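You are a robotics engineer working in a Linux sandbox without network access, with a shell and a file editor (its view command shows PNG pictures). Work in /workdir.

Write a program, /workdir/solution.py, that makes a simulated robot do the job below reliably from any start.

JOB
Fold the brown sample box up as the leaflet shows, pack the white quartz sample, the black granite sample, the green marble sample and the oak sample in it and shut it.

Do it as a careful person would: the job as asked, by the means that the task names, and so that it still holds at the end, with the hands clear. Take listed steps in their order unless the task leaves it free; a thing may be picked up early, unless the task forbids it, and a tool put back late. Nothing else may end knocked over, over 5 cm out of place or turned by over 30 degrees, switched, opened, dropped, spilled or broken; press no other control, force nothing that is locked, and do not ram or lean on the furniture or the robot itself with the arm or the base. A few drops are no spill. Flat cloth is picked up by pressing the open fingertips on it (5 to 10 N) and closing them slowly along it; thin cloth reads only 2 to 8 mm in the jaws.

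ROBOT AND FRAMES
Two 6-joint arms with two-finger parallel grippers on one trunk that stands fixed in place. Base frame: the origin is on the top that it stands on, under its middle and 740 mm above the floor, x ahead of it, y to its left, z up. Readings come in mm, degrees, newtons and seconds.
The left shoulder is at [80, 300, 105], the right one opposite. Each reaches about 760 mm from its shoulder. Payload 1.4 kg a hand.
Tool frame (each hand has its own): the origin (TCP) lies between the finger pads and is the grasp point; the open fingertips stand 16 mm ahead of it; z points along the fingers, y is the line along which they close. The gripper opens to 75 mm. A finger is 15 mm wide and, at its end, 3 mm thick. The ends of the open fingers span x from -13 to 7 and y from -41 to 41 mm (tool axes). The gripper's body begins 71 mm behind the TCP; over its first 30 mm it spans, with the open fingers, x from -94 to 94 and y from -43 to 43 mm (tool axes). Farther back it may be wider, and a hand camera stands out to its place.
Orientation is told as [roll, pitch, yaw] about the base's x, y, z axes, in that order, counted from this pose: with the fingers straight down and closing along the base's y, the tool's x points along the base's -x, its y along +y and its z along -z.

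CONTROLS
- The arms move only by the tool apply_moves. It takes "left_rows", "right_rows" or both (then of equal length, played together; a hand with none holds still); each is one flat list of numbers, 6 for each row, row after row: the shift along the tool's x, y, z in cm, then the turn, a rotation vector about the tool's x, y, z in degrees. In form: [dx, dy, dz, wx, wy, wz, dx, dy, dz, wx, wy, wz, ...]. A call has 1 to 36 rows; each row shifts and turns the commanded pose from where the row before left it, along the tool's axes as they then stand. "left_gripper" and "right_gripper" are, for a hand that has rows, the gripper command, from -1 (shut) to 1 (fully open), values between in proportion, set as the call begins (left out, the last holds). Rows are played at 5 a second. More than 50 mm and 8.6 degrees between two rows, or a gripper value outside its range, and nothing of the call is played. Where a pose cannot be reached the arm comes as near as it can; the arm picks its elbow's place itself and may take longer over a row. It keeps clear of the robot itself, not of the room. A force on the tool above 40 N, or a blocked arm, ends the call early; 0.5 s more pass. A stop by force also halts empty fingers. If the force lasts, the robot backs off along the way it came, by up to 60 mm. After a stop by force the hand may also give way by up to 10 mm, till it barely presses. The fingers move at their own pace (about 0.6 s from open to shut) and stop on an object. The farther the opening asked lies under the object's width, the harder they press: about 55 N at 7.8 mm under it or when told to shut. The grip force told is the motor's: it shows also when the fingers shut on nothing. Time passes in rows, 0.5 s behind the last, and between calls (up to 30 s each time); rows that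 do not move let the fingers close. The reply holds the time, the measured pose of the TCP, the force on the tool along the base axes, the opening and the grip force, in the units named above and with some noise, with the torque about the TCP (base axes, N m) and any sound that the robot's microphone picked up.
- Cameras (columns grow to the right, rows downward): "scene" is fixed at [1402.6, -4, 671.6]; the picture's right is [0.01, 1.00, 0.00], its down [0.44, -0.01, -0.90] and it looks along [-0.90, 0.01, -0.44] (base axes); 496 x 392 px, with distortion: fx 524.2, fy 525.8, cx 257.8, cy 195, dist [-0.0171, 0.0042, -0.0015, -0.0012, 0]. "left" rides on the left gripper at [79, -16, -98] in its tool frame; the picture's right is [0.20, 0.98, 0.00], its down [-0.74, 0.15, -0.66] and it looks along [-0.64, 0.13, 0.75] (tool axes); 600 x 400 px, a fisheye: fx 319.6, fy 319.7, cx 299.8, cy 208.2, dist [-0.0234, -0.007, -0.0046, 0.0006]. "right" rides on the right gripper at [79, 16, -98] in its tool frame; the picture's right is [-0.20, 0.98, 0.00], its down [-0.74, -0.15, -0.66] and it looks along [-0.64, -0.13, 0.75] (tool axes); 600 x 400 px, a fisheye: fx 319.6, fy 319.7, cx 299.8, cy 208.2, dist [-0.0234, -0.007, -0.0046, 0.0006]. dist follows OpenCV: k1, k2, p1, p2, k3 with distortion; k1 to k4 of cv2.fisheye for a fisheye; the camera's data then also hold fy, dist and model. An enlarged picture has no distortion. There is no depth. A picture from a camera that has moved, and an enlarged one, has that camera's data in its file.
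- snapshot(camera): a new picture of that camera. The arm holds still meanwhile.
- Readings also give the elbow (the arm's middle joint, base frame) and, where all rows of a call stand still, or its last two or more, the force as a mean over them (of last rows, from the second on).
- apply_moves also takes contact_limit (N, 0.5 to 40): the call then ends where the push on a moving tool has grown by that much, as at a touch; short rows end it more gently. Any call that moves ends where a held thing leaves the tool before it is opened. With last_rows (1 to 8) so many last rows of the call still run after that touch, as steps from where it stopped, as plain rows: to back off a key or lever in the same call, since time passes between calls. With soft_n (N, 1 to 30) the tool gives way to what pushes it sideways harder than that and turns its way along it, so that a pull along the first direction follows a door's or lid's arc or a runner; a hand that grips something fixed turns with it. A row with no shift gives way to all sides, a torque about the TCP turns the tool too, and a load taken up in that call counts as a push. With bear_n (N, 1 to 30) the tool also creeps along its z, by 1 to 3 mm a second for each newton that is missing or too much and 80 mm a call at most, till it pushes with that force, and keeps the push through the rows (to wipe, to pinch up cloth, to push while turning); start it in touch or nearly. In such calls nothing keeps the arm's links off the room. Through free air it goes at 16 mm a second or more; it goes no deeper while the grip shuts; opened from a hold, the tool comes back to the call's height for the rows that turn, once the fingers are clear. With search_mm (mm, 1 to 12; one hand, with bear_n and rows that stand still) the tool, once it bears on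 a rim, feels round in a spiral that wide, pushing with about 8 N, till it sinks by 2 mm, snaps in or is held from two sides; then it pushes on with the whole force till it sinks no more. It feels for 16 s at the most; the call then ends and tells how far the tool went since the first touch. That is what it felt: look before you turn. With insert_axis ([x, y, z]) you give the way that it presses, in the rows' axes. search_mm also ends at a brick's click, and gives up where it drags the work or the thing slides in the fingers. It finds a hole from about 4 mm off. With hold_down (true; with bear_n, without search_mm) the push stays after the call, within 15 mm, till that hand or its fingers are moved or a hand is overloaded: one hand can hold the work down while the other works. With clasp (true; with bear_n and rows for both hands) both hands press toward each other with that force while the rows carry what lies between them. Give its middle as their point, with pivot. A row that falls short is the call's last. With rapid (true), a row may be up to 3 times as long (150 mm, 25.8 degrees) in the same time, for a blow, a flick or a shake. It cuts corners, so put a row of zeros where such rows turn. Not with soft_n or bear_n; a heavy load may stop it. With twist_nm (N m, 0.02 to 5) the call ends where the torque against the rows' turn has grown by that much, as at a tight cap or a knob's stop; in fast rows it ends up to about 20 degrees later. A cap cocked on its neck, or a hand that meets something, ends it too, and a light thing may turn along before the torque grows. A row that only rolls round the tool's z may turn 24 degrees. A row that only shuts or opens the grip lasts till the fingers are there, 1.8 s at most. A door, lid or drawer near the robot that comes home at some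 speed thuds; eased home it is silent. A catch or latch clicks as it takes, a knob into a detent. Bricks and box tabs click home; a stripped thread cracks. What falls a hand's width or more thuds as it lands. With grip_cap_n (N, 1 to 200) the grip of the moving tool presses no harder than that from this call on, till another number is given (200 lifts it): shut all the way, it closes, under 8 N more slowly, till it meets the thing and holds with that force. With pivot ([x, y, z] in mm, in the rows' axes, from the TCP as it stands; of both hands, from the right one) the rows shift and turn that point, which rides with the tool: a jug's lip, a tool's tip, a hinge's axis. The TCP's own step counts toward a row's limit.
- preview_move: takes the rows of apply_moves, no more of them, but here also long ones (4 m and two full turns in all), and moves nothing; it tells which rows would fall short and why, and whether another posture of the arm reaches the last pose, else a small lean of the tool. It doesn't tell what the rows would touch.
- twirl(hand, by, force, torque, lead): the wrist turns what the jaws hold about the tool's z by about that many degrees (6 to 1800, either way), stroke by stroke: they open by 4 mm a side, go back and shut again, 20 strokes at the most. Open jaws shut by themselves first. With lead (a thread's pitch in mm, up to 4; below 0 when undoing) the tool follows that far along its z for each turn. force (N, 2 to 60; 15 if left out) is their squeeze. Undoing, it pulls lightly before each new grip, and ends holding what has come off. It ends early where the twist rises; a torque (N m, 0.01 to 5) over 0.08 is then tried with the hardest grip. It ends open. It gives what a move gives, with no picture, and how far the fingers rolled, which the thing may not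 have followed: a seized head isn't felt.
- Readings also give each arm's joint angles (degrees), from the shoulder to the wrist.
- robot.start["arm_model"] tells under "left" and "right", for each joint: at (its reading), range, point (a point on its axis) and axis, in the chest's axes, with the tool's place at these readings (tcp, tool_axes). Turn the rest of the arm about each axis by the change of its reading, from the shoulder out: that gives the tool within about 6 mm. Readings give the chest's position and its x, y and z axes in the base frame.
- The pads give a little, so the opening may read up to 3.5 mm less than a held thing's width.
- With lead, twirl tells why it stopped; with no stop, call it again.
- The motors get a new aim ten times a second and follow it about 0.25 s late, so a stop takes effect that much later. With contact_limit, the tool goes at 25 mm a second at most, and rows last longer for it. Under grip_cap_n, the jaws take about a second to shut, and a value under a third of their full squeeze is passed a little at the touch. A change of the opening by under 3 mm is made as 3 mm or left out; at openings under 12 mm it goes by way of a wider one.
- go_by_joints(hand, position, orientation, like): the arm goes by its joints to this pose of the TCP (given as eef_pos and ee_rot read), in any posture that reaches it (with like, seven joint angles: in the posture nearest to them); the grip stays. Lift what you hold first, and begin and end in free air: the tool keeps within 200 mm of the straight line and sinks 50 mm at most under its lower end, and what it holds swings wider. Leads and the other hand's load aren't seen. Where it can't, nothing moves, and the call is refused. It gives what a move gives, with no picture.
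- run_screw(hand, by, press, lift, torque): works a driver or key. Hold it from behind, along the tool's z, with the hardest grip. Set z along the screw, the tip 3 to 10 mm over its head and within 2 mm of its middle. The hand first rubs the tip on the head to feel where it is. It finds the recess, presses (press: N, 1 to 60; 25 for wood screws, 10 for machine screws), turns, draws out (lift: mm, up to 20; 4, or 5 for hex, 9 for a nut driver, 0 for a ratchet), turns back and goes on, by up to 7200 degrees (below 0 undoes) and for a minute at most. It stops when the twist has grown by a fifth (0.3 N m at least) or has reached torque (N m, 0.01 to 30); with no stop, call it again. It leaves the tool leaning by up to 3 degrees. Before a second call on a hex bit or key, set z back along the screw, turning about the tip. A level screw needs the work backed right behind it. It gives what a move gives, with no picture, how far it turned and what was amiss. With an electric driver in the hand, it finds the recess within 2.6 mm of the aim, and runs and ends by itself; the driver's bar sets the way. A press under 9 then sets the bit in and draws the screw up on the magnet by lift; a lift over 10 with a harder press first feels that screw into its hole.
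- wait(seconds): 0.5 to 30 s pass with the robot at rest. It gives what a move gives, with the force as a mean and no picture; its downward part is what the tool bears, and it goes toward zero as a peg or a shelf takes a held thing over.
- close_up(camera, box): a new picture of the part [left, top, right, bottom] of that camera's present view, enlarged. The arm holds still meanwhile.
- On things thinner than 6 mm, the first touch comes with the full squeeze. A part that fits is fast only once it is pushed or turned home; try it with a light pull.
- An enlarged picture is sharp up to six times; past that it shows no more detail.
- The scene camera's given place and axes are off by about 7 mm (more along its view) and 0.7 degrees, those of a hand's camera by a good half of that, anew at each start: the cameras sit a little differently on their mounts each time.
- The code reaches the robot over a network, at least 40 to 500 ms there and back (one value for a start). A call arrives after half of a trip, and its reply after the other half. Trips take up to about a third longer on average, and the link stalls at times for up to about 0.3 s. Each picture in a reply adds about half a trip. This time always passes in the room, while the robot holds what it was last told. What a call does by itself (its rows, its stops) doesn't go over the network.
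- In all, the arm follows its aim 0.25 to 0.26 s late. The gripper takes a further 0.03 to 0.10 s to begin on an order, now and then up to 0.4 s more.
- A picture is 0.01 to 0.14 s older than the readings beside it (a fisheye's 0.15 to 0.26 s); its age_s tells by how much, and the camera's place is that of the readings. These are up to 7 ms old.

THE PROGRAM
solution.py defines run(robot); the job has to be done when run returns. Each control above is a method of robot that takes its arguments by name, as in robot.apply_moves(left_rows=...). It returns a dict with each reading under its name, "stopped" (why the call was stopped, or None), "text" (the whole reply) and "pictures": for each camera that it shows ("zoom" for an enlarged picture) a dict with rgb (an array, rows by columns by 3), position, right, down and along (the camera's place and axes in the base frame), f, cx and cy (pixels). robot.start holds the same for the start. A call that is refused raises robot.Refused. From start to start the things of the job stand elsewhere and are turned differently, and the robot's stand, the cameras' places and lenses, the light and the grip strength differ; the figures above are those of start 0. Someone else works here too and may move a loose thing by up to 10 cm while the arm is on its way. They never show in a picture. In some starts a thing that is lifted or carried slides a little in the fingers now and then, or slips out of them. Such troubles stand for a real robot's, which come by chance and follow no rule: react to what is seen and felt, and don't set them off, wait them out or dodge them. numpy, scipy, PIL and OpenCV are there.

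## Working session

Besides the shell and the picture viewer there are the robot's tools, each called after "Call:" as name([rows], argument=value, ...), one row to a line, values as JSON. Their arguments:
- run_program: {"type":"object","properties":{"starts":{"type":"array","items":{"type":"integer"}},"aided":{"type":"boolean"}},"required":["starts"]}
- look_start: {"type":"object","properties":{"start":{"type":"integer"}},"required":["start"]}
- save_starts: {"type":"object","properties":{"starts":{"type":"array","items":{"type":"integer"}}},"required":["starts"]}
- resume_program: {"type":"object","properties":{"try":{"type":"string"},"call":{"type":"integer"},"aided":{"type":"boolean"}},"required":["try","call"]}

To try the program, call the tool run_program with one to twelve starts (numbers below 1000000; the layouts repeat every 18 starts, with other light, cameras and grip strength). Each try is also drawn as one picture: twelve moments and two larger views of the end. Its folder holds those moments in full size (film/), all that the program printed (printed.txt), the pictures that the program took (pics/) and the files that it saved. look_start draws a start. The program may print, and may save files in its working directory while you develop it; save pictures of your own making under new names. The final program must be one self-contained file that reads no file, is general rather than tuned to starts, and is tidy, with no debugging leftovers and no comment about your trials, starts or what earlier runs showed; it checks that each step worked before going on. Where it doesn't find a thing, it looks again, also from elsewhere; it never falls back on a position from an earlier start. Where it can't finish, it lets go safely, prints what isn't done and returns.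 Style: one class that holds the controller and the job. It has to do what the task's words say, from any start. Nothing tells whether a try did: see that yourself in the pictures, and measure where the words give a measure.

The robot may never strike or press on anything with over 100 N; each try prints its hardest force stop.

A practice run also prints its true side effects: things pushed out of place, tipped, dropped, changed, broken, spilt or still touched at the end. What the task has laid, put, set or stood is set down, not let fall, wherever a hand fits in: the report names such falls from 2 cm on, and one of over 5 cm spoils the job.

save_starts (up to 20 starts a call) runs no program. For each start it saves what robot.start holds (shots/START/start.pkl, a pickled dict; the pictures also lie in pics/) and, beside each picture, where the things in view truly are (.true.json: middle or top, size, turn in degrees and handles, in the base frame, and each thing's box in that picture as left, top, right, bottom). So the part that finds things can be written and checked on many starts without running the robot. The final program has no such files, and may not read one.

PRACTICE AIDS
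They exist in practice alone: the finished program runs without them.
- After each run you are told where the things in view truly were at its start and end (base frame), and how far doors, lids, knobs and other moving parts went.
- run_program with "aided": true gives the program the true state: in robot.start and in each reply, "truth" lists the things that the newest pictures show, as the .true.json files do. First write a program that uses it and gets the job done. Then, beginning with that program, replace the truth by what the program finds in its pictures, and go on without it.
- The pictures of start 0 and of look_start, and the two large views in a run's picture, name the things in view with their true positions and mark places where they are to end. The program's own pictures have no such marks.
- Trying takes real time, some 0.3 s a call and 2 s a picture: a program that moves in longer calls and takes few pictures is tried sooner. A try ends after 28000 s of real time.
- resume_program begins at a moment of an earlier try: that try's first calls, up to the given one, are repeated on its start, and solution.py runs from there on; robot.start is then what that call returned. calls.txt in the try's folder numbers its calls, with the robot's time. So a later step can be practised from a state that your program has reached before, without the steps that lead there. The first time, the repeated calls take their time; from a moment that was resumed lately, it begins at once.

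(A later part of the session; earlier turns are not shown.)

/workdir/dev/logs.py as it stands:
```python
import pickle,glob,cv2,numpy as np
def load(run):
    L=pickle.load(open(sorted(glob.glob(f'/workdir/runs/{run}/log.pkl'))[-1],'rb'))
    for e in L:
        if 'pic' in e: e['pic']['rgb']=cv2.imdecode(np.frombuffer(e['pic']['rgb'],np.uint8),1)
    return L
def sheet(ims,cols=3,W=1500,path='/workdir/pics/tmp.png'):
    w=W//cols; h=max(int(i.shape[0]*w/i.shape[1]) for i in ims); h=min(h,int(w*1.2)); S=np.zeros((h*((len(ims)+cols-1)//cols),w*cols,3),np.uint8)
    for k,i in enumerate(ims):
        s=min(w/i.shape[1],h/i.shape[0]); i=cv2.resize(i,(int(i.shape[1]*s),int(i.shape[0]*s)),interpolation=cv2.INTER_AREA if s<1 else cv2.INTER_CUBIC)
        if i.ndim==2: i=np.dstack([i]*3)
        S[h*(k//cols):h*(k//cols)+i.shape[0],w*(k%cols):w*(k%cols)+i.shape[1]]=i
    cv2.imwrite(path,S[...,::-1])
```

```bash
cd /workdir; tail -60 runs/110_start99/log.txt | cut -c1-170; cat runs/110_start99/printed.txt | tail -20 | cut -c1-300
```

```text
[413 1062s] track at 211,203,-169 err 16,-7,-1 s0.45/193 l0.50/176
[416 1070s] track at 212,203,-169 err 15,-7,-1 r0.55/135
[417 1072s]    5,289,154 e0,0,2 F-0,-1,-1 op40 H1,-1,-11 | BW=36 | box 14,-9,1
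[418 1074s]    5,244,123 e0,0,3 F-0,-2,-1 op40 H1,-1,-11 | | box 14,-9,1
[419 1076s]    5,244,123 e-0,0,2 F0,-1,-1 op2 g57 H1,-1,-11 | | box 14,-9,1
[420 1080s]    7,262,30 e2,1,3 F-0,1,-1 op2 g57 H1,-0,-11 | flap=112 | box 14,-8,1
[422 1090s]    5,260,79 e-0,2,-2 F0,-0,1 op2 g57 H1,-0,-11 | flap=68 | box 14,-8,1
[423 1092s]    5,258,79 e0,-1,-1 F-0,0,1 op44 H1,-0,-11 | flap=65 | box 14,-8,1
[424 1093s]    6,262,151 e1,1,3 F0,-1,-2 op44 H1,-0,-11 | | box 14,-8,1
[429 1104s] track at 212,202,-169 err 15,-6,-1 s0.54/233 r0.57/258
[429 1104s] measure True 2 s0.55/232 r0.56/259 flap 71 BW 16
[429 1104s] inspect at 212,202,-169 err 15,-7,-1 s0.55/232 r0.56/259 BW 16/17 flap 71/65
[429 1104s] STEP set the left wing 2 cpu 245
[429 1104s] DO set the left wing  right (180, 0) room 23 hold 40,112,2 z-31,31,-90 up-0,44
[432 1114s] track at 212,202,-169 err 15,-7,-1 s0.53/224 l0.52/167
[435 1123s] track at 212,202,-168 err 15,-7,-2 r0.51/106
[436 1125s]    -112,204,74 e0,-1,-1 F-0,0,0 op0 g42 H4,-2,-8 | BW=3 RS=92 RBE=99 | box 14,-9,2
[437 1126s]    -111,204,23 e0,-1,1 F-0,0,-0 op0 g42 H4,-2,-8 | | box 14,-9,2
[438 1129s]    -46,206,22 e5,1,-1 F3,0,-1 op0 g42 H2,-2,-8 | LLW=149 | box 14,-9,1
[439 1131s]    -43,206,7 e2,1,-0 F1,-0,-6 op0 g42 H4,-2,-8 | LLW=172 | box 14,-9,1
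[441 1136s]    -80,205,70 e2,-0,-5 F-0,0,2 op0 g42 H4,-2,-9 | LLW=98 | box 14,-9,1
[446 1144s] track at 212,203,-169 err 16,-8,-2 s0.54/281 l0.42/236
[446 1144s] measure True 2 s0.54/281 l0.42/236 LLW 98 BW 5
[446 1144s] inspect at 212,203,-169 err 17,-8,-2 s0.54/281 l0.42/236 BW 5/5 LLW 98/98
[446 1144s] STEP set the right wing 1 cpu 251
[446 1144s] DO set the right wing  right (270, 15) room 22 hold -40,112,2 z15,15,-98 up-15,-15
[449 1152s] track at 212,203,-169 err 17,-8,-2 s0.53/277 l0.52/153
[452 1162s] track at 212,202,-169 err 17,-7,-2 r0.50/139
[453 1164s]    114,203,77 e2,-2,2 F-1,0,-2 op0 g42 H1,-0,-13 | BW=6 RBE=93 | box 15,-10,2
[454 1165s]    113,202,25 e1,-3,3 F-1,0,-3 op0 g42 H1,-0,-13 | | box 15,-10,2
[455 1168s]    52,204,25 e0,-1,2 F-4,-0,-2 op0 g42 H4,-0,-13 | RLW=136 | box 15,-10,2
[456 1170s]    45,204,8 e0,-1,1 F-1,-0,-6 op0 g42 H2,-0,-13 | RLW=172 | box 15,-10,2
[458 1175s]    83,206,73 e1,1,-2 F0,-0,1 op0 g42 H1,-0,-13 | RLW=98 | box 15,-10,2
[463 1187s] track at 212,203,-169 err 17,-8,-2 s0.55/251 r0.52/319
[463 1187s] measure True 2 s0.55/250 r0.53/319 RLW 98 BW 7
[463 1187s] inspect at 212,203,-169 err 17,-8,-2 s0.55/250 r0.53/319 BW 7/7 RLW 98/98
[463 1187s] STEP pack the white quartz sample 1 cpu 258
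[463 1187s] DO pack the white quartz sample  left (90, 24) room 16 
[474 1211s] track at 211,203,-168 err 18,-8,-3 s0.52/251 l0.52/161
[475 1214s]    -30,26,79 e-0,-6,-10 F1,-1,7 op44 g57  | | box 16,-11,3
[476 1216s]    -38,36,23 e-8,4,16 F-1,3,-15 op44 g57  | | box 9,-3,2
[477 1217s]    -33,32,8 e-3,0,-1 F0,-1,2 op54  | | box 10,-3,2
[478 1219s]    -32,29,73 e-2,-3,-6 F1,-1,5 op54  | | box 10,-3,2
[481 1223s] track at 219,196,-169 err 17,-6,-2 s0.53/258 l0.52/307
[481 1223s] measure True 2 s0.54/258 l0.52/308
[481 1223s] inspect at 219,196,-169 err 17,-7,-2 s0.54/258 l0.52/308
[481 1223s] STEP pack the black granite sample 1 cpu 264
[481 1223s] DO pack the black granite sample  left (90, 0) room 34 
[492 1244s] track at 219,196,-169 err 17,-7,-2 s0.53/259 l0.46/134
[493 1248s]    26,29,84 e-4,-3,-5 F1,1,5 op44 g57  | | box 16,-9,2
[494 1250s]    25,30,7 e-5,-2,-0 F1,0,-0 op44 g57  | | box 16,-9,2
[495 1251s]    25,30,6 e-5,-2,-3 F1,1,3 op55  | | box 16,-9,2
[496 1252s]    26,28,73 e-4,-4,-6 F1,2,6 op55  | | box 16,-9,2
[499 1256s] track at 219,196,-169 err 18,-7,-2 s0.54/258 l0.51/295
[499 1256s] measure True 2 s0.53/259 l0.51/295
[499 1256s] inspect at 219,196,-169 err 18,-7,-2 s0.53/259 l0.51/295
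[499 1256s] STEP pack the green marble sample 1 cpu 270
[499 1256s] DO pack the green marble sample  left (180, 12) room 29 
Trying to pack the green marble sample: the left hand does not reach.
Not done: could not pack the green marble sample or go on from there, since the left hand does not reach.
Traceback (most recent call last):
  File "solution.py", line 2093, in run
    d.save(); d.say('END',f'cpu {time.process_time()-d.cpu:.0f}')
    ~~~~~~^^
  File "solution.py", line 2079, in save
    open(f'state_{s.ncall}.txt','w').write(base64.b64encode(zlib.compress(pickle.dumps(d))).decode()); pickle.dump(s.log,open('log.pkl','wb'))
                                                                          ~~~~~~~~~~~~^^^
_pickle.PicklingError: Can't pickle <class '<run_path>.Aim'>: import of module '<run_path>' failed
```

```bash
cd /workdir; tail -14 runs/110_start99/calls.txt | cut -c1-260; ls runs/110_start99 | head -60; cat src/a_geometry.py
```

```text
497 1256.3 s apply_moves
498 1256.5 s snapshot
499 1257.5 s close_up
500 1262.9 s apply_moves
501 1263.1 s snapshot
502 1265.3 s apply_moves
503 1265.5 s snapshot
504 1268.5 s apply_moves
505 1269.4 s apply_moves
506 1271.3 s apply_moves
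507 1273.2 s apply_moves
508 1275.5 s apply_moves
509 1276.9 s apply_moves
510 1281.5 s apply_moves
calls.txt
film
film.png
log.pkl
log.txt
pics
printed.txt
solution.py
state_105.txt
state_121.txt
state_149.txt
state_165.txt
state_188.txt
state_212.txt
state_235.txt
state_262.txt
state_301.txt
state_31.txt
state_325.txt
state_350.txt
state_359.txt
state_378.txt
state_410.txt
state_429.txt
state_446.txt
state_463.txt
state_481.txt
state_499.txt
state_510.txt
state_54.txt
state_89.txt
"""Folds a flat mailer box as its leaflet shows, packs four samples in it and shuts it.

Lengths are in mm, angles in degrees, forces in N. Points are in the base frame unless they are said
to be in the box's frame: origin in the middle of its floor, X to its right, Y toward its lid.
"""
import re
from collections import Counter, namedtuple
from contextlib import suppress
from functools import partial, reduce
from itertools import islice, product

import cv2
import numpy as np
from scipy import ndimage, optimize
from scipy.sparse import csgraph, csr_matrix
from scipy.spatial.transform import Rotation

# ------------------------------------------------------------------------------------ geometry

EX, EY, UP = np.eye(3)
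ZERO = np.zeros(3)
DOWN = np.diag([-1., 1., -1.])


def cos_sin(degrees):
    return np.cos(np.radians(degrees)), np.sin(np.radians(degrees))


def wrap(degrees):
    return (degrees + 180) % 360 - 180


def length(vectors):
    return np.sqrt(dot(vectors, vectors))


def dot(a, b):
    return np.einsum('...i,...i', a, b)


def toward(azimuth):
    c, s = cos_sin(azimuth)
    return np.stack([c, s, 0 * c], -1)


def azimuth_of(vector):
    return np.degrees(np.arctan2(vector[..., 1], vector[..., 0]))


def turn_by(vectors):
    if np.ndim(vectors) == 1:
        return cv2.Rodrigues(np.radians(vectors))[0]
    return Rotation.from_rotvec(np.radians(vectors).reshape(-1, 3)).as_matrix().reshape(*vectors.shape, 3)


def turn_of(axes):
    return np.degrees(Rotation.from_matrix(axes).as_rotvec())


def tool(heading, lean=0., lean_to=0.):
    """Axes of a hand that points down, its camera behind `heading`, its wrist leant toward `lean_to`."""
    return turn_by(lean * toward(lean_to + 90)) @ turn_by(heading * UP) @ DOWN


def fingers(along, edge):
    """Axes of a hand whose fingers point `along`, with their straight edge toward `edge`."""
    x = edge - along * (edge @ along)
    x = x / length(x)
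    return np.stack([x, np.cross(along, x), along], 1)


# ------------------------------------------------------------------------------------ the arms

HANDS = ('left', 'right')
OTHER = {'left': 'right', 'right': 'left'}
SIDE = {'left': 1, 'right': -1}
FOOT = {hand: np.array([60., 300. * SIDE[hand], 105.]) for hand in HANDS}
LOW = np.array([-148., -88., 2., -88., -88., -118.])
HIGH = np.array([148., 118., 175., 88., 88., 118.])
STRETCHED = np.array([0., 0., 32., 0., 0., 0.])
STIFFNESS = np.array([80., 80., 80., 10., 10., 10.])          # N m / rad
MOST_TRAIL = np.array([9., 9., 9., 13.5, 13.5, 13.5])         # joints that trail their command by more count as blocked
UPPER_ARM, FOREARM, FOREARM_BEND, WRIST_LINK = 264., 252.24, 13.76, 74.
FULL_GRIP = 200.
TIP = np.array([-3., 0., 16.])                                # the fingertips' middle, from the TCP
WRIST_TO_TIP = np.array([44., 0., 166.3]) + TIP


def links(hand, joints):
    """Origins [..., 5, 3] and axes [..., 5, 3, 3] of foot, upper arm, forearm, wrist and fingertips."""
    swing, q2, q3, q4, q5, q6 = np.moveaxis(joints, -1, 0)
    out, side = toward(swing), toward(swing + 90)

    def pitched(angle):
        c, s = cos_sin(angle[..., None])
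        return np.stack([c * out - s * UP, side, s * out + c * UP], -1)

    foot, upper, fore, wrist = map(pitched, (0 * q2, q2, q2 + q3 - FOREARM_BEND, q2 + q3 + q4))
    (c5, s5), (c6, s6) = cos_sin(q5[..., None]), cos_sin(q6[..., None])
    across = c5 * side - s5 * wrist[..., 2]
    tip = np.stack([c6 * wrist[..., 0] + s6 * across, c6 * across - s6 * wrist[..., 0],
                    c5 * wrist[..., 2] + s5 * side], -1)
    steps = [FOOT[hand] + 0 * out, 20 * out, UPPER_ARM * upper[..., 2],
             FOREARM * fore[..., 2] + WRIST_LINK * wrist[..., 2], tip @ WRIST_TO_TIP]
    return np.cumsum(np.stack(steps, -2), -2), np.stack([foot, upper, fore, wrist, tip], -3)


def forward(hand, joints):
    origins, axes = links(hand, joints)
    return origins[..., 4, :], axes[..., 4, :, :]


def inverse(hand, tip, axes):
    """Joint angles for a pose of the fingertips; not a number where it lies beyond the arm's length."""
    wrist = tip - axes @ WRIST_TO_TIP - FOOT[hand]
    swing = azimuth_of(wrist)
    out, side, x, z = toward(swing), toward(swing + 90), axes[..., 0], axes[..., 2]
    pitch = np.degrees(np.arctan2(dot(z, out), z[..., 2]))
    pitch = (pitch + 45) % 360 - 45
    c, s = cos_sin(pitch)
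    far, high = dot(wrist, out) - WRIST_LINK * s - 20, wrist[..., 2] - WRIST_LINK * c
    cosine = (far ** 2 + high ** 2 - UPPER_ARM ** 2 - FOREARM ** 2) / (2 * UPPER_ARM * FOREARM)
    bend = np.arccos(np.where(abs(cosine) <= 1, cosine, np.nan))
    q2 = np.degrees(np.arctan2(far, high) - np.arctan2(FOREARM * np.sin(bend), UPPER_ARM + FOREARM * np.cos(bend)))
    q3 = np.degrees(bend) + FOREARM_BEND
    level = c[..., None] * out - s[..., None] * UP
    q5 = np.degrees(np.arcsin(np.clip(dot(z, side), -1, 1)))
    q6 = np.degrees(np.arctan2(dot(np.cross(level, x), z), dot(level, x)))
    return np.stack([swing, q2, q3, pitch - q2 - q3, q5, q6], -1)


def joints_for(hand, aim):
    """Joint angles for aims. Where its wrist would bend too far, a hand leans toward its foot: more so high up."""
    joints = inverse(hand, aim.tip, aim.axes)
    lean = np.clip(1.3 * np.nan_to_num(joints[..., 3] - 82), 0, np.interp(aim.tip[..., 2], [45, 75], [2, 15]))
    return inverse(hand, aim.tip, turn_by(lean[..., None] * toward(joints[..., 0] - 90)) @ aim.axes)


def spare(joints):
    """How far the joints are from their limits, and the elbow from being stretched."""
    return np.nan_to_num(np.minimum(joints - LOW - STRETCHED, HIGH - joints), nan=-99.).min(-1)


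def levers(hand, joints):
    """Joint torques (N m) for each newton of push at the fingertips, and for each N m of twist."""
    origins, axes = links(hand, joints)
    points = origins[..., [0, 1, 2, 3, 3, 3], :]
    points[..., 3, :] -= WRIST_LINK * axes[..., 3, :, 2]
    side = axes[..., 0, :, 1]
    about = np.stack([axes[..., 0, :, 2], side, side, side, -axes[..., 3, :, 0], axes[..., 4, :, 2]], -2)
    return np.cross(about, origins[..., 4:, :] - points) / 1000, about


def bent(hand, joints, push, twist):
    """The joint angles to ask for, so that the soft arm stands at `joints` while it pushes and twists."""
    per_push, per_twist = levers(hand, joints)
    return joints + np.degrees((dot(per_push, push[..., None, :]) + dot(per_twist, twist[..., None, :])) / STIFFNESS)


# An arm's bulk as balls: link, middle in that link's axes, radius. The fingers' balls come last.
BULK = np.array(
    [(0, 0, 0, z, 56) for z in (-65, 0)]
    + [(1, 0, 0, z, 42) for z in (60, 115, 170, 220, 264)]
    + [(2, -55 + 55 * t, 0, 25 + 227 * t, 37) for t in np.linspace(0, .85, 6)]
    + [(3, 0, 0, -74, 48)] + [(3, x, 0, 0, 42) for x in (-65, -25, 15)]
    + [(4, -41, 0, -145, 33)] + [(4, x, y, -102, 24) for x in (-72, -41, -10) for y in (-22, 22)]
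    + [(4, 40, -8, -110, 17), (4, 82, -16, -116, 19)]
    + [(4, x, y * (r - 5), z, r) for x, z, r in ((0, -6, 6), (0, -28, 9), (0, -56, 12), (-25, -30, 9), (-52, -58, 12))
       for y in (-1, 1)], float)
RADII = BULK[:, 4]
FIRST_FOREARM, FIRST_WRIST, FIRST_HAND, FIRST_FINGER = 7, 13, 17, len(BULK) - 10
BERTHS = RADII + 45 * (np.arange(len(BULK)) == FIRST_FOREARM)           # the robot keeps each arm well off the other's elbow
TABLE_WEIGHT = np.where(np.arange(len(BULK)) < FIRST_FINGER, 1, 3)      # fingers have to come close to the table
TABLE_GRACE = np.where(BULK[:, 3] == -6, 99, 0)
POLE_RADIUS, POLE_FOOT_RADIUS, POLE_FOOT_HEIGHT = 28., 50., 95.
KEEP_OFF = np.array([(0, 0, 35, 65)] + [(x, side * y, z, radius) for side in (1, -1)
                                        for x, y, z, radius in ((60, 300, 90, 78), (72, 220, 40, 40), (72, 380, 40, 40))], float)


def hand_balls(hand, tip, axes, jaws):
    """Middles [..., ball, 3] of the balls that make up a hand."""
    local = BULK[FIRST_HAND:, 1:4] * [1, SIDE[hand], 1]
    apart = np.sign(local * EY) * (np.arange(FIRST_HAND, len(BULK)) >= FIRST_FINGER)[:, None] / 2
    return tip[..., None, :] + (local + apart * np.asarray(jaws)[..., None, None]) @ np.swapaxes(axes, -1, -2)


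def balls(hand, joints, jaws):
    """Middles [..., ball, 3] of the balls that make up an arm."""
    origins, axes = links(hand, np.nan_to_num(joints))
    parts = [origins[..., link, None, :] + BULK[BULK[:, 0] == link, 1:4] @ np.swapaxes(axes[..., link, :, :], -1, -2)
             for link in range(4)]
    return np.concatenate(parts + [hand_balls(hand, origins[..., 4, :], axes[..., 4, :, :], jaws)], -2)


def gap_between(a, radii_a, b, radii_b):
    """The least gap between two sets of balls."""
    square = dot(a, a)[..., :, None] + dot(b, b)[..., None, :] - 2 * a @ np.swapaxes(b, -1, -2)
    return (np.sqrt(np.maximum(square, 0)) - radii_a[:, None] - radii_b).min((-1, -2))


def gap_between_arms(a, b):
    return gap_between(a[..., 2:, :], BERTHS[2:], b[..., 2:, :], BERTHS[2:])


def gap_to_robot(middles, pole=POLE_RADIUS):
    """An arm's least gap to the camera pole, to the zones that the robot keeps its hands out of, and to its own upper arm."""
    return np.min([(length(middles[..., 2:, :2]) - pole - RADII[2:]).min(-1),
                   gap_between(middles[..., FIRST_WRIST:, :], RADII[FIRST_WRIST:], KEEP_OFF[:, :3], KEEP_OFF[:, 3]),
                   gap_between(middles[..., FIRST_HAND:, :], RADII[FIRST_HAND:] + 4, middles[..., 2:FIRST_FOREARM, :], RADII[2:FIRST_FOREARM])], 0)


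def gap_to_table(middles):
    return ((middles[..., 2] - RADII) * TABLE_WEIGHT + TABLE_GRACE)[..., 2:].min(-1)
```

```bash
cd /workdir; cat dev/off.py | head -80; cat dev/z.py | cut -c1-220
```

```text
# offline: load src, truth maps
import sys,glob,pickle,time; sys.path.insert(0,'/workdir/dev')
from util import truth as _truth
exec(compile(''.join(open(f).read() for f in sorted(glob.glob('/workdir/src/[a-x]_*.py'))),'src','exec'))
np.set_printoptions(precision=1,suppress=True,linewidth=200)
class R0:
    class Refused(Exception): pass
def packer(n):
    r=R0(); r.start=pickle.load(open(f'/workdir/shots/{n%18}/start.pkl','rb')); d=BoxPacker(r); d.rehearsal=None; d.angles={k:0. for k in CREASES}; return d
def rect(t,size=None):
    B,o=frame_of([*t['centre'][:2],t['yaw']]); p=(CELLS-o)@B; s=size or t['size']; return (abs(p[...,0])<s[0]/2)&(abs(p[...,1])<s[1]/2)
def truth_map(d,n,free=False):
    T=_truth(n); b=T['brown sample box']; d.place=np.array([*b['centre'][:2],b['yaw']]); d.T=T
    c=TRAYS.get(n)
    if 'blue sample tray' not in T: T['blue sample tray']=dict(centre=c[:2],yaw=c[2],size=(180,200))
    t=T['blue sample tray']; B,o=frame_of([*t['centre'][:2],t['yaw']])
    d.samples={k:np.array([*(o+B@p)[:2],t['yaw']+y]) for k,p,y in (('white quartz',(-39,48,0),-4),('black granite',(40,-48,0),-4),('green marble',(40,48,0),4),('oak',(-39,-48,0),-3))}
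    tall=rect(T['box leaflet']) if n in(5,13) else CELLS[...,0]>9999
    thing=tall|rect(T['blue sample tray']) if not free else CELLS[...,0]>9999
    void=(CELLS@toward(-50)>410) if n not in(5,13) and not free else CELLS[...,0]<-90
    d.to_tall,d.to_thing,d.to_void=distances_to(tall&(not free)),distances_to(thing),distances_to(void)
def plans(d,steps):
    out=[]; a=dict(d.angles)
    for s in steps:
        out.append(d.rehearse(s,a)); a={**a,**{k:v[0] for k,v in s.result.items()}}
    return out,a
TRAYS={3:(492,-5,45),2:(425,118,-127),4:(511,129,-11),6:(354,201,-172),7:(387,206,148),8:(462,63,143)}
from logs import load,sheet
def shots_of(d,L):
    out=[]
    for e in L:
        d.reading=e['reading']; out.append(d.shot_of(e['tag'].split()[-1],e['pic']))
    return out
def overlay(d,shot,state=None,sc=1):
    im=shot.picture['rgb'].copy(); im[shot.clear==0]=im[shot.clear==0]//2+np.array([0,60,0],np.uint8)
    im=cv2.resize(im,None,fx=sc,fy=sc,interpolation=cv2.INTER_CUBIC)
    l,w=d.sighting(shot,d.state() if state is None else state)
    for (u,v),k in zip(l.points[w>0],l.dark[w>0]): cv2.circle(im,(int(((u+.5)*sc-.5)*8),int(((v+.5)*sc-.5)*8)),6,(255,0,0) if k else (0,0,255),-1,shift=3)
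    return im
def cal(d,L,S):
    b=L[0]['things']['box']; tp=np.array([*b['centre'][:2],b['yaw']],float)
    for h in HANDS:
        m=mount_error([s for s in S if s.camera==h],75.2); d.mount[h]=ZERO if m is None else m
    d.place=tp
    for k in [5,8,6,9,0,7,10,3,4]:
        if k<len(S):
            f=d.aligned(S[k])
            if f.match>.2: d.take_in(f)
def mapim(d):
    im=np.full((*d.to_thing.shape,3),200,np.uint8); im[d.to_void<0]=40; im[d.to_thing<0]=(230,160,60); im[d.to_tall<0]=(220,40,40); im[d.tray]=(40,80,220)
    im=cv2.resize(im,None,fx=4,fy=4,interpolation=cv2.INTER_NEAREST)
    def px(p): return (int((p[1]+805)*.4),int((p[0]+305)*.4))
    B,o=frame_of(d.place)
    for p in card_points(d.angles)[1]@B.T+o: cv2.circle(im,px(p),1,(0,0,0),-1)
    for k,t in d.TT.items():
        if k in('box leaflet','blue sample tray') and 'size' in t:
            B,o=frame_of([*t['centre'][:2],t.get('yaw',0)]); cv2.polylines(im,[np.array([px(o+B@[a*t['size'][0]/2,b*t['size'][1]/2,0]) for a,b in((1,1),(1,-1),(-1,-1),(-1,1))])],True,(0,160,0),2)
    return im[::-1,::-1]
import base64,zlib,re as _re
from util import loadpic
def replay(run):
    """(packer, entries); use shot_at(d,e) to set the packer to that moment and get its Shot"""
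    path=sorted(glob.glob(f'/workdir/runs/{run}*'))[-1]; L=pickle.load(open(path+'/log.pkl','rb')); d=packer(int(path.split('start')[-1]))
    fs=[f for f in sorted(glob.glob(path+'/pics/*.png'),key=lambda f:int(f.split('/')[-1].split('_')[0])) if '/000_' not in f][-len(L):]
    for e,f in zip(L,fs): e['file']=f
    S=sorted(glob.glob(path+'/state_*.txt'),key=lambda f:int(_re.findall(r'\d+',f)[-1])); d.states=S
    if S: load_state(d,S[0])
    return d,L
def load_state(d,f):
    d.__dict__.update(pickle.loads(zlib.decompress(base64.b64decode(open(f).read())))); d.aim={h:Aim(*a) for h,a in d.aim.items()}; d.lenses={k:Shot(*v) for k,v in d.lenses.items()}
    for k in ('to_thing','to_tall','to_void'): setattr(d,k,getattr(d,k).astype(float))
def shot_at(d,e):
    st=e['state']; d.reading=e['reading']; d.offset={c:st[p] for c,p in ERRORS.items()}; d.place=st[PLACE]; d.angles=dict(zip(CREASES,st[ANGLES])); d.doubts=e['doubts'].astype(float)
    d.mount=e['mount']; d.samples=dict(e['samples']); d.packed=list(e['packed']); pic=loadpic(e['file']); pic={k:np.array(v) if isinstance(v,list) else v for k,v in pic.items()}
    return d.shot_of(e['camera'],pic)
def ready(n):
    """packer with the real maps of layout n"""
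    d=packer(n); load_state(d,sorted(glob.glob(f'/workdir/runs/09[78]_start{54+n}/state_*.txt'))[-1]); d.TT=_truth(n)
    d.__dict__.update(pickle.load(open(f'/workdir/dev/map{n}.pkl','rb'))); return d

# ---- development only
import pickle,zlib,base64,time,traceback,os
STATE=None; OVERRIDE=True; VERBOSE=True; STOP_AT=None; TRIES=2; MOVES=6; MOCK=False; FRESH=False; STAY=False; SET={}; STEPS=99
np.set_printoptions(precision=1,suppress=True,linewidth=220)
def AB(k): return ''.join(w[0] for w in k.split()).upper() if k not in('lid','lid flap') else k[-4:].strip()
def FM(v): return ','.join(f'{x:.0f}' for x in v)
class Z(BoxPacker):
    def __init__(s,robot):
        BoxPacker.__init__(s,robot); s.things={}; s.ncall=0; s.log=[]; s.tag='start'; s.fresh={}; s.resumed=False; s.shown={}
        if STATE:
            st=pickle.loads(zlib.decompress(base64.b64decode(STATE))); s.__dict__.update(st); s.resumed=True; s.ncall=NCALL; s.fresh={}
            s.aim={h:Aim(*a) for h,a in s.aim.items()}; s.lenses={k:Shot(*v) for k,v in s.lenses.items()}
            for k in ('to_thing','to_tall','to_void'): setattr(s,k,getattr(s,k).astype(float))
        s.truth(robot.start); s.cpu=time.process_time()
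    def say(s,*a): print(f"[{s.ncall} {s.reading['time_s']:.0f}s]",*a)
    def truth(s,r):
        t=r.get('truth')
        for x in (t['things'] if isinstance(t, dict) else t or []):
            k=x['name'].replace('brown sample box', '').strip() or 'box'; s.things[k]=x; s.fresh[k]=s.ncall
    def call(s,control,**k):
        r=BoxPacker.call(s,control,**k); s.ncall+=1; s.truth(r)
        if r.get('stopped'): s.say('STOPPED',r['stopped'])
        if 'short by' in r['text']: s.say([l for l in r['text'].split('\n') if 'short' in l])
        for l in r['text'].split('\n'):
            if l.startswith('heard'): s.say(l)
        if r.get('pictures'):
            s.log.append(dict(n=s.ncall,tag=s.tag,camera=k['camera'],reading={k:v for k,v in s.reading.items() if k not in('pictures','truth','text')},things=dict(s.things),fresh=dict(s.fresh),
                 state=s.state(),doubts=s.doubts.astype(np.float32),mount=dict(s.mount),samples=dict(s.samples),packed=list(s.packed)))
        return r
    def true_place(s):
        b=s.things.get('box'); return np.array([*b['centre'][:2],b['yaw']],float) if b else s.place
    def true_angles(s): return {k:s.things[k]['now'] if k in s.things else s.angles[k] for k in CREASES}
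    def follow(s,shots):
        if MOCK: return [Fit(50,.5,200,s.state(),None) for _ in shots]
        fits=BoxPacker.follow(s,shots); s.lastfits=' '.join(f'{q.camera[0]}{f.match:.2f}/{f.shown:.0f}' for q,f in zip(shots,fits)); return fits
    def compare(s,tag,creases=CREASES):
        if 'box' not in s.things: return s.say(tag,FM(s.place),getattr(s,'lastfits',''),*[f'{AB(k)} {s.angles[k]:.0f}' for k in creases if creases is not CREASES])
        if MOCK: return
        B,o=frame_of(s.place); e=shift_to(s.place,s.true_place()); T=s.true_angles(); bad=[k for k in CREASES if abs(T[k]-s.angles[k])>10]
        s.say(tag,'at',FM(s.true_place()),'err',FM(e),getattr(s,'lastfits',''),*[f"{AB(k)} {s.angles[k]:.0f}/{T[k]:.0f}" for k in CREASES if k in bad or creases is not CREASES and k in creases])
        if OVERRIDE and s.fresh.get('box',-9)>=s.ncall-3:
            if length(e*[1,1,2])>22: s.say('OVERRIDE place'); s.place=s.true_place(); s.doubt(PLACE,(4,4,2))
            if tag=='inspect':
                if [k for k in bad if k in creases]: s.say('OVERRIDE angles')
                s.angles={**s.angles,**{k:T[k] for k in bad}}
    def track(s,shots): BoxPacker.track(s,shots); s.compare('track')
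    def measure(s,creases,shots):
        if MOCK: return True
        r=BoxPacker.measure(s,creases,shots); s.say('measure',r,len(shots),s.lastfits,*[f'{AB(k)} {s.angles[k]:.0f}' for k in creases]); return r
    def inspect(s,creases):
        s.tag='after '+s.tag.replace('after ',''); BoxPacker.inspect(s,creases); s.compare('inspect',creases)
    def get_ready(s):
        if s.resumed and FRESH:
            s.sent={h:s.read(h) for h in HANDS}; s.aim={h:Aim(*s.pose(h),s.jaws(h)) for h in HANDS}
            for h in HANDS: s.resync(h)
            s.snap('scene'); s.place=s.true_place(); s.angles=s.true_angles(); s.doubt(PLACE,(5,5,2)); s.inspect([])
        if s.resumed: s.tries=Counter(); s.__dict__.update(SET); return
        BoxPacker.get_ready(s); s.compare('found'); s.say('mount',*s.mount.values(),'offs',*s.offset.values())
        s.say(*[f"{k} {FM(v)}"+(f" e{FM(v[:2]-s.things[k+' sample']['centre'][:2])}" if k+' sample' in s.things else '') for k,v in s.samples.items()])
    def find_place(s,plans,*a):
        t=time.process_time(); g=BoxPacker.find_place(s,plans,*a); s.say('goal',g[0] is not None and FM(g[0]),f'{g[1]:.0f} {time.process_time()-t:.0f}s'); return g
    def make_room(s,group):
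        if not STAY: return BoxPacker.make_room(s,group)
        return max((s.rehearse(step,s.angles) for step in group),key=lambda p:s.choose(p,s.place).room)
    def carry_out(s,plan):
        c=s.choose(plan,s.place); s.tag=plan.step.words; s.moves=getattr(s,'moves',0)+1
        if s.moves>MOVES: raise SystemExit
        s.say('DO',plan.step.words,FM(plan.step.script.args[0][-1]) if 'move' in s.tag else '',c.hand,c.style,f'room {c.room:.0f}',f'hold {FM(c.hold.tip[-1])} z{FM(100*c.hold.axes[-1][:,2])} up{FM(100*c.hold.axes[-1][2,:
        BoxPacker.carry_out(s,plan)
    def work(s,*a,**k):
        BoxPacker.work(s,*a,**k)
        if s.rehearsal is None and VERBOSE and not MOCK: s.rep()
    def rep(s):
        B,o=frame_of(s.place); h=s.worker; T=s.true_angles() if 'box' in s.things else {}
        ch={k:v for k,v in T.items() if abs(v-s.shown.get(k,0))>2}; s.shown.update(ch); e=shift_to(s.true_place(),s.place); e[:2]=(e*[1,1,0]@B)[:2]
        s.say('  ',f"{FM((s.pose(h)[0]-o)@B)} e{FM((s.pose(h)[0]-s.aim[h].tip)@B)} F{FM(s.felt(h)@B)} op{s.jaws(h):.0f}"+(f" g{s.reading[h+'_finger_force']:.0f}" if s.reading[h+'_finger_force']>3 else ''),f"H{FM(s.felt(O
    def save(s):
        d={k:v for k,v in s.__dict__.items() if k not in('robot','reading','log','cpu','tries','known_rooms')}
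        d['aim']={h:tuple(a) for h,a in s.aim.items()}; d['lenses']={k:tuple(v._replace(edges=None,soft=None,picture={a:b for a,b in v.picture.items() if a!='rgb'})) for k,v in s.lenses.items()}
        for k in ('to_thing','to_tall','to_void'): d[k]=d[k].round().astype(np.int16)
        d['holding']=None
        open(f'state_{s.ncall}.txt','w').write(base64.b64encode(zlib.compress(pickle.dumps(d))).decode()); pickle.dump(s.log,open('log.pkl','wb'))
    def attempt(s,group):
        s.save(); s.say('STEP',group[0].words,len(group),f'cpu {time.process_time()-s.cpu:.0f}')
        if STOP_AT and STOP_AT in group[0].words or sum(s.tries.values())>=STEPS: raise SystemExit
        s.moves=0
        if max(s.tries[q.words] for q in group)>=TRIES: raise SystemExit
        BoxPacker.attempt(s,group)
def run(robot):
    import sys; out=sys.stdout
    if not MOCK: sys.stdout=open('log.txt','w',buffering=1)
    d=Z(robot)
    try: d.run()
    except SystemExit: pass
    except Exception: traceback.print_exc(file=__import__('sys').stdout)
    d.save(); d.say('END',f'cpu {time.process_time()-d.cpu:.0f}')
    sys.stdout=out; print('END',dict(d.tries) if len(str(d.tries))<90 else [(k,v) for k,v in d.tries.items() if v>1],d.tag)
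def _play(s,poses):
    before={h:inverse(h,*s.read(h)) for h in poses}; sent={h:inverse(h,*s.sent[h]) for h in poses}
    try: BoxPacker.play(s,poses)
    except RuntimeError as t:
        m=re.search(r'row (\d+) \((\w+) hand\): the arm was blocked',str(t))
        if m and m[2] in poses:
            h,k=m[2],int(m[1]); now=inverse(h,*s.read(h)); s.say('BLOCK before',before[h],'err',sent[h]-before[h],'after',now-before[h],'force',s.reading[h+'_wrist_force'],'of',len(poses[h]))
            for i in range(max(0,k-3),min(k+1,len(poses[h]))): s.say('  row',i+1,inverse(h,*poses[h][i])-now,round(length(poses[h][i][0]-s.read(h)[0])))
        raise
Z.play=_play
```

```bash
cd /workdir; awk -F'[][ ]' '$2>=300 && $2<=402' runs/110_start94/log.txt | cut -c1-150 | tail -75
```

```text
[300 821s]    94,196,92 e-1,0,0 F0,-0,-0 op40 H-0,-1,-13 | | box -6,2,0
[301 823s]    95,195,92 e-0,-1,0 F0,0,0 op2 g59 H-0,-1,-13 | | box -6,2,0
[302 828s]    58,171,119 e1,-1,1 F-0,-0,0 op2 g61 H-0,-1,-13 | flap=-15 RLW=129 | box -6,2,0
[304 834s]    79,181,111 e1,-1,1 F-0,-0,-0 op2 g60 H-0,-1,-13 | flap=-4 RLW=76 | box -6,2,0
[305 836s]    78,181,110 e0,-1,1 F0,0,0 op24 H-0,-1,-13 | RLW=74 | box -6,2,0
[306 837s]    80,228,140 e3,1,-2 F-0,0,0 op24 H-0,-1,-13 | | box -6,2,0
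[311 849s] track at 375,-164,30 err 6,1,-0 s0.55/344 l0.53/261
[311 849s] measure True 2 s0.55/344 l0.53/261 RLW 73 BW 37
[311 849s] inspect at 375,-164,30 err 6,1,-0 s0.55/344 l0.53/261 BW 37/38 RLW 73/74
[311 849s] STEP bend the left wing 1 cpu 166
[311 849s] DO bend the left wing  left (0,) room 28 hold 0,-40,2 z15,-15,-98 up-15,-15
[314 859s] track at 375,-164,30 err 6,1,-0 s0.53/318 r0.48/181
[317 870s] track at 375,-164,30 err 6,1,-0 l0.44/90
[318 873s]    -93,242,124 e2,2,-1 F0,-2,-1 op40 H-0,-1,-12 | | box -6,2,0
[319 874s]    -95,198,91 e-0,3,-1 F0,-3,-2 op40 H-0,-1,-12 | | box -6,2,0
[320 876s]    -95,197,93 e-1,2,0 F0,-3,-2 op2 g60 H-0,-1,-12 | | box -6,2,0
[321 881s]    -58,173,120 e-1,1,2 F-0,-2,-1 op2 g60 H-0,-1,-12 | flap=-15 LLW=128 | box -6,2,0
[323 887s]    -77,184,112 e0,1,2 F0,-2,-2 op2 g60 H-0,-1,-12 | flap=-4 LLW=76 | box -6,2,-1
[324 889s]    -77,183,111 e1,1,1 F0,-2,-1 op24 H-0,-1,-12 | LLW=73 | box -6,2,-1
[325 890s]    -75,225,142 e2,-1,-1 F-0,1,1 op24 H-0,-1,-12 | | box -6,2,-1
[330 900s] track at 375,-164,29 err 6,1,0 s0.54/337 r0.49/255
[330 900s] measure True 2 s0.54/337 r0.51/261 LLW 73 BW 38
[330 900s] inspect at 375,-164,29 err 6,1,0 s0.54/337 r0.51/261 BW 38/38 LLW 73/73
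[330 900s] STEP bend the flap 1 cpu 171
[330 900s] DO bend the flap  left (-1, 20) room 17 hold 0,-40,2 z15,-15,-98 up-15,-15
[333 906s] track at 375,-164,29 err 6,1,0 s0.54/329 r0.48/181
[336 917s] track at 375,-164,29 err 6,1,0 l0.54/144
[337 920s]    -13,281,159 e1,1,1 F1,-1,-1 op40 H-0,-0,-12 | | box -6,2,-0
[338 921s]    4,240,127 e-1,1,-0 F1,-1,-1 op40 H-0,-0,-12 | | box -6,2,-0
[339 923s]    4,240,127 e-1,1,-0 F1,-2,-1 op2 g60 H-0,-0,-12 | flap=-1 | box -6,2,-0
[340 927s]    2,264,28 e-3,3,1 F1,0,-0 op2 g60 H-0,-0,-12 | flap=109 | box -6,2,1
[342 938s]    3,259,78 e-2,1,-3 F0,-0,1 op2 g60 H-0,-0,-12 | flap=66 | box -6,2,-0
[343 939s]    4,259,80 e-1,0,-0 F0,-0,-0 op44 H-0,-0,-12 | flap=64 | box -6,2,-0
[344 941s]    -12,264,142 e2,4,-2 F-1,0,1 op44 H-0,-0,-12 | | box -6,2,-0
[349 953s] track at 375,-164,29 err 6,1,0 s0.59/331 r0.56/335
[349 953s] measure True 2 s0.59/341 r0.56/335 flap 65 BW 17
[349 953s] inspect at 375,-164,29 err 6,1,0 s0.59/341 r0.56/335 BW 17/17 flap 65/64
[349 953s] STEP set the left wing 2 cpu 177
[349 953s] DO set the right wing  left (180, 0) room 18 hold -40,112,2 z62,-0,-79 up-44,44
[352 960s] track at 375,-164,29 err 6,1,0 s0.58/315 r0.54/238
[355 972s] track at 375,-163,29 err 6,0,0 l0.33/247
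[356 974s]    113,208,76 e1,3,1 F-0,-0,-0 op0 g46 H1,0,-14 | BW=9 | box -5,2,-0
[357 975s]    113,207,25 e2,2,3 F0,-0,-1 op0 g46 H1,0,-14 | | box -5,2,-0
[358 979s]    46,205,23 e-6,0,0 F-3,0,-2 op0 g46 H3,0,-14 | RLW=141 | box -4,2,-0
[359 981s]    38,205,6 e-7,0,-1 F0,0,-6 op0 g46 H1,0,-12 | RLW=172 | box -4,2,1
[361 986s]    81,206,75 e-1,1,-0 F0,-0,0 op0 g46 H-0,0,-12 | RLW=98 | box -4,2,1
[366 1002s] track at 376,-163,29 err 7,0,1 s0.57/323 l0.53/313
[366 1002s] measure True 2 s0.57/323 l0.54/313 RLW 98 BW 11
[366 1002s] inspect at 376,-163,29 err 7,0,1 s0.57/323 l0.54/313 BW 11/11 RLW 98/98
[366 1002s] STEP set the left wing 1 cpu 183
[366 1002s] DO set the left wing  left (180, 0) room 10 hold 40,112,2 z15,15,-98 up-15,15
[369 1012s] track at 376,-163,29 err 6,0,1 s0.58/308 r0.55/221
[375 1025s] track at 377,-165,29 err 5,1,0 s0.58/316 r0.54/341
[375 1025s] measure True 2 s0.57/316 r0.56/339 LLW 73 BW 12
[375 1025s] inspect at 377,-165,29 err 5,1,0 s0.57/316 r0.56/339 BW 12/12 LLW 73/73
[375 1025s] STEP set the left wing 1 cpu 188
[375 1025s] DO set the left wing  left (180, 0) room 10 hold 40,112,2 z15,15,-98 up-15,15
[378 1030s] track at 377,-165,29 err 5,1,0 s0.58/309 r0.56/222
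[384 1043s] track at 377,-166,29 err 6,1,0 s0.57/293 r0.55/320
[384 1043s] measure True 2 s0.56/293 r0.56/321 LLW 73 BW 12
[384 1043s] inspect at 377,-166,29 err 6,1,0 s0.56/293 r0.56/321 BW 12/12 LLW 73/73
[384 1043s] STEP set the left wing 1 cpu 194
[384 1043s] DO set the left wing  left (180, 0) room 10 hold 40,112,2 z15,15,-98 up-15,15
[387 1049s] track at 377,-166,29 err 6,1,0 s0.57/311 r0.55/225
[393 1062s] track at 378,-167,29 err 5,1,0 s0.57/295 r0.55/318
[393 1062s] measure True 2 s0.56/295 r0.57/320 LLW 73 BW 11
[393 1062s] inspect at 378,-167,29 err 5,1,0 s0.56/295 r0.57/320 BW 11/12 LLW 73/73
[393 1062s] STEP set the left wing 1 cpu 199
[393 1062s] DO set the left wing  left (180, 0) room 10 hold 40,112,2 z15,15,-98 up-15,15
[396 1068s] track at 378,-167,29 err 5,1,0 s0.58/310 r0.55/224
[402 1080s] track at 378,-169,29 err 6,1,-0 s0.57/295 r0.56/319
[402 1080s] measure True 2 s0.57/295 r0.57/321 LLW 73 BW 11
[402 1080s] inspect at 378,-169,29 err 6,1,-0 s0.57/295 r0.57/321 BW 11/11 LLW 73/73
[402 1080s] STEP set the left wing 1 cpu 204
[402 1080s] END cpu 204
```

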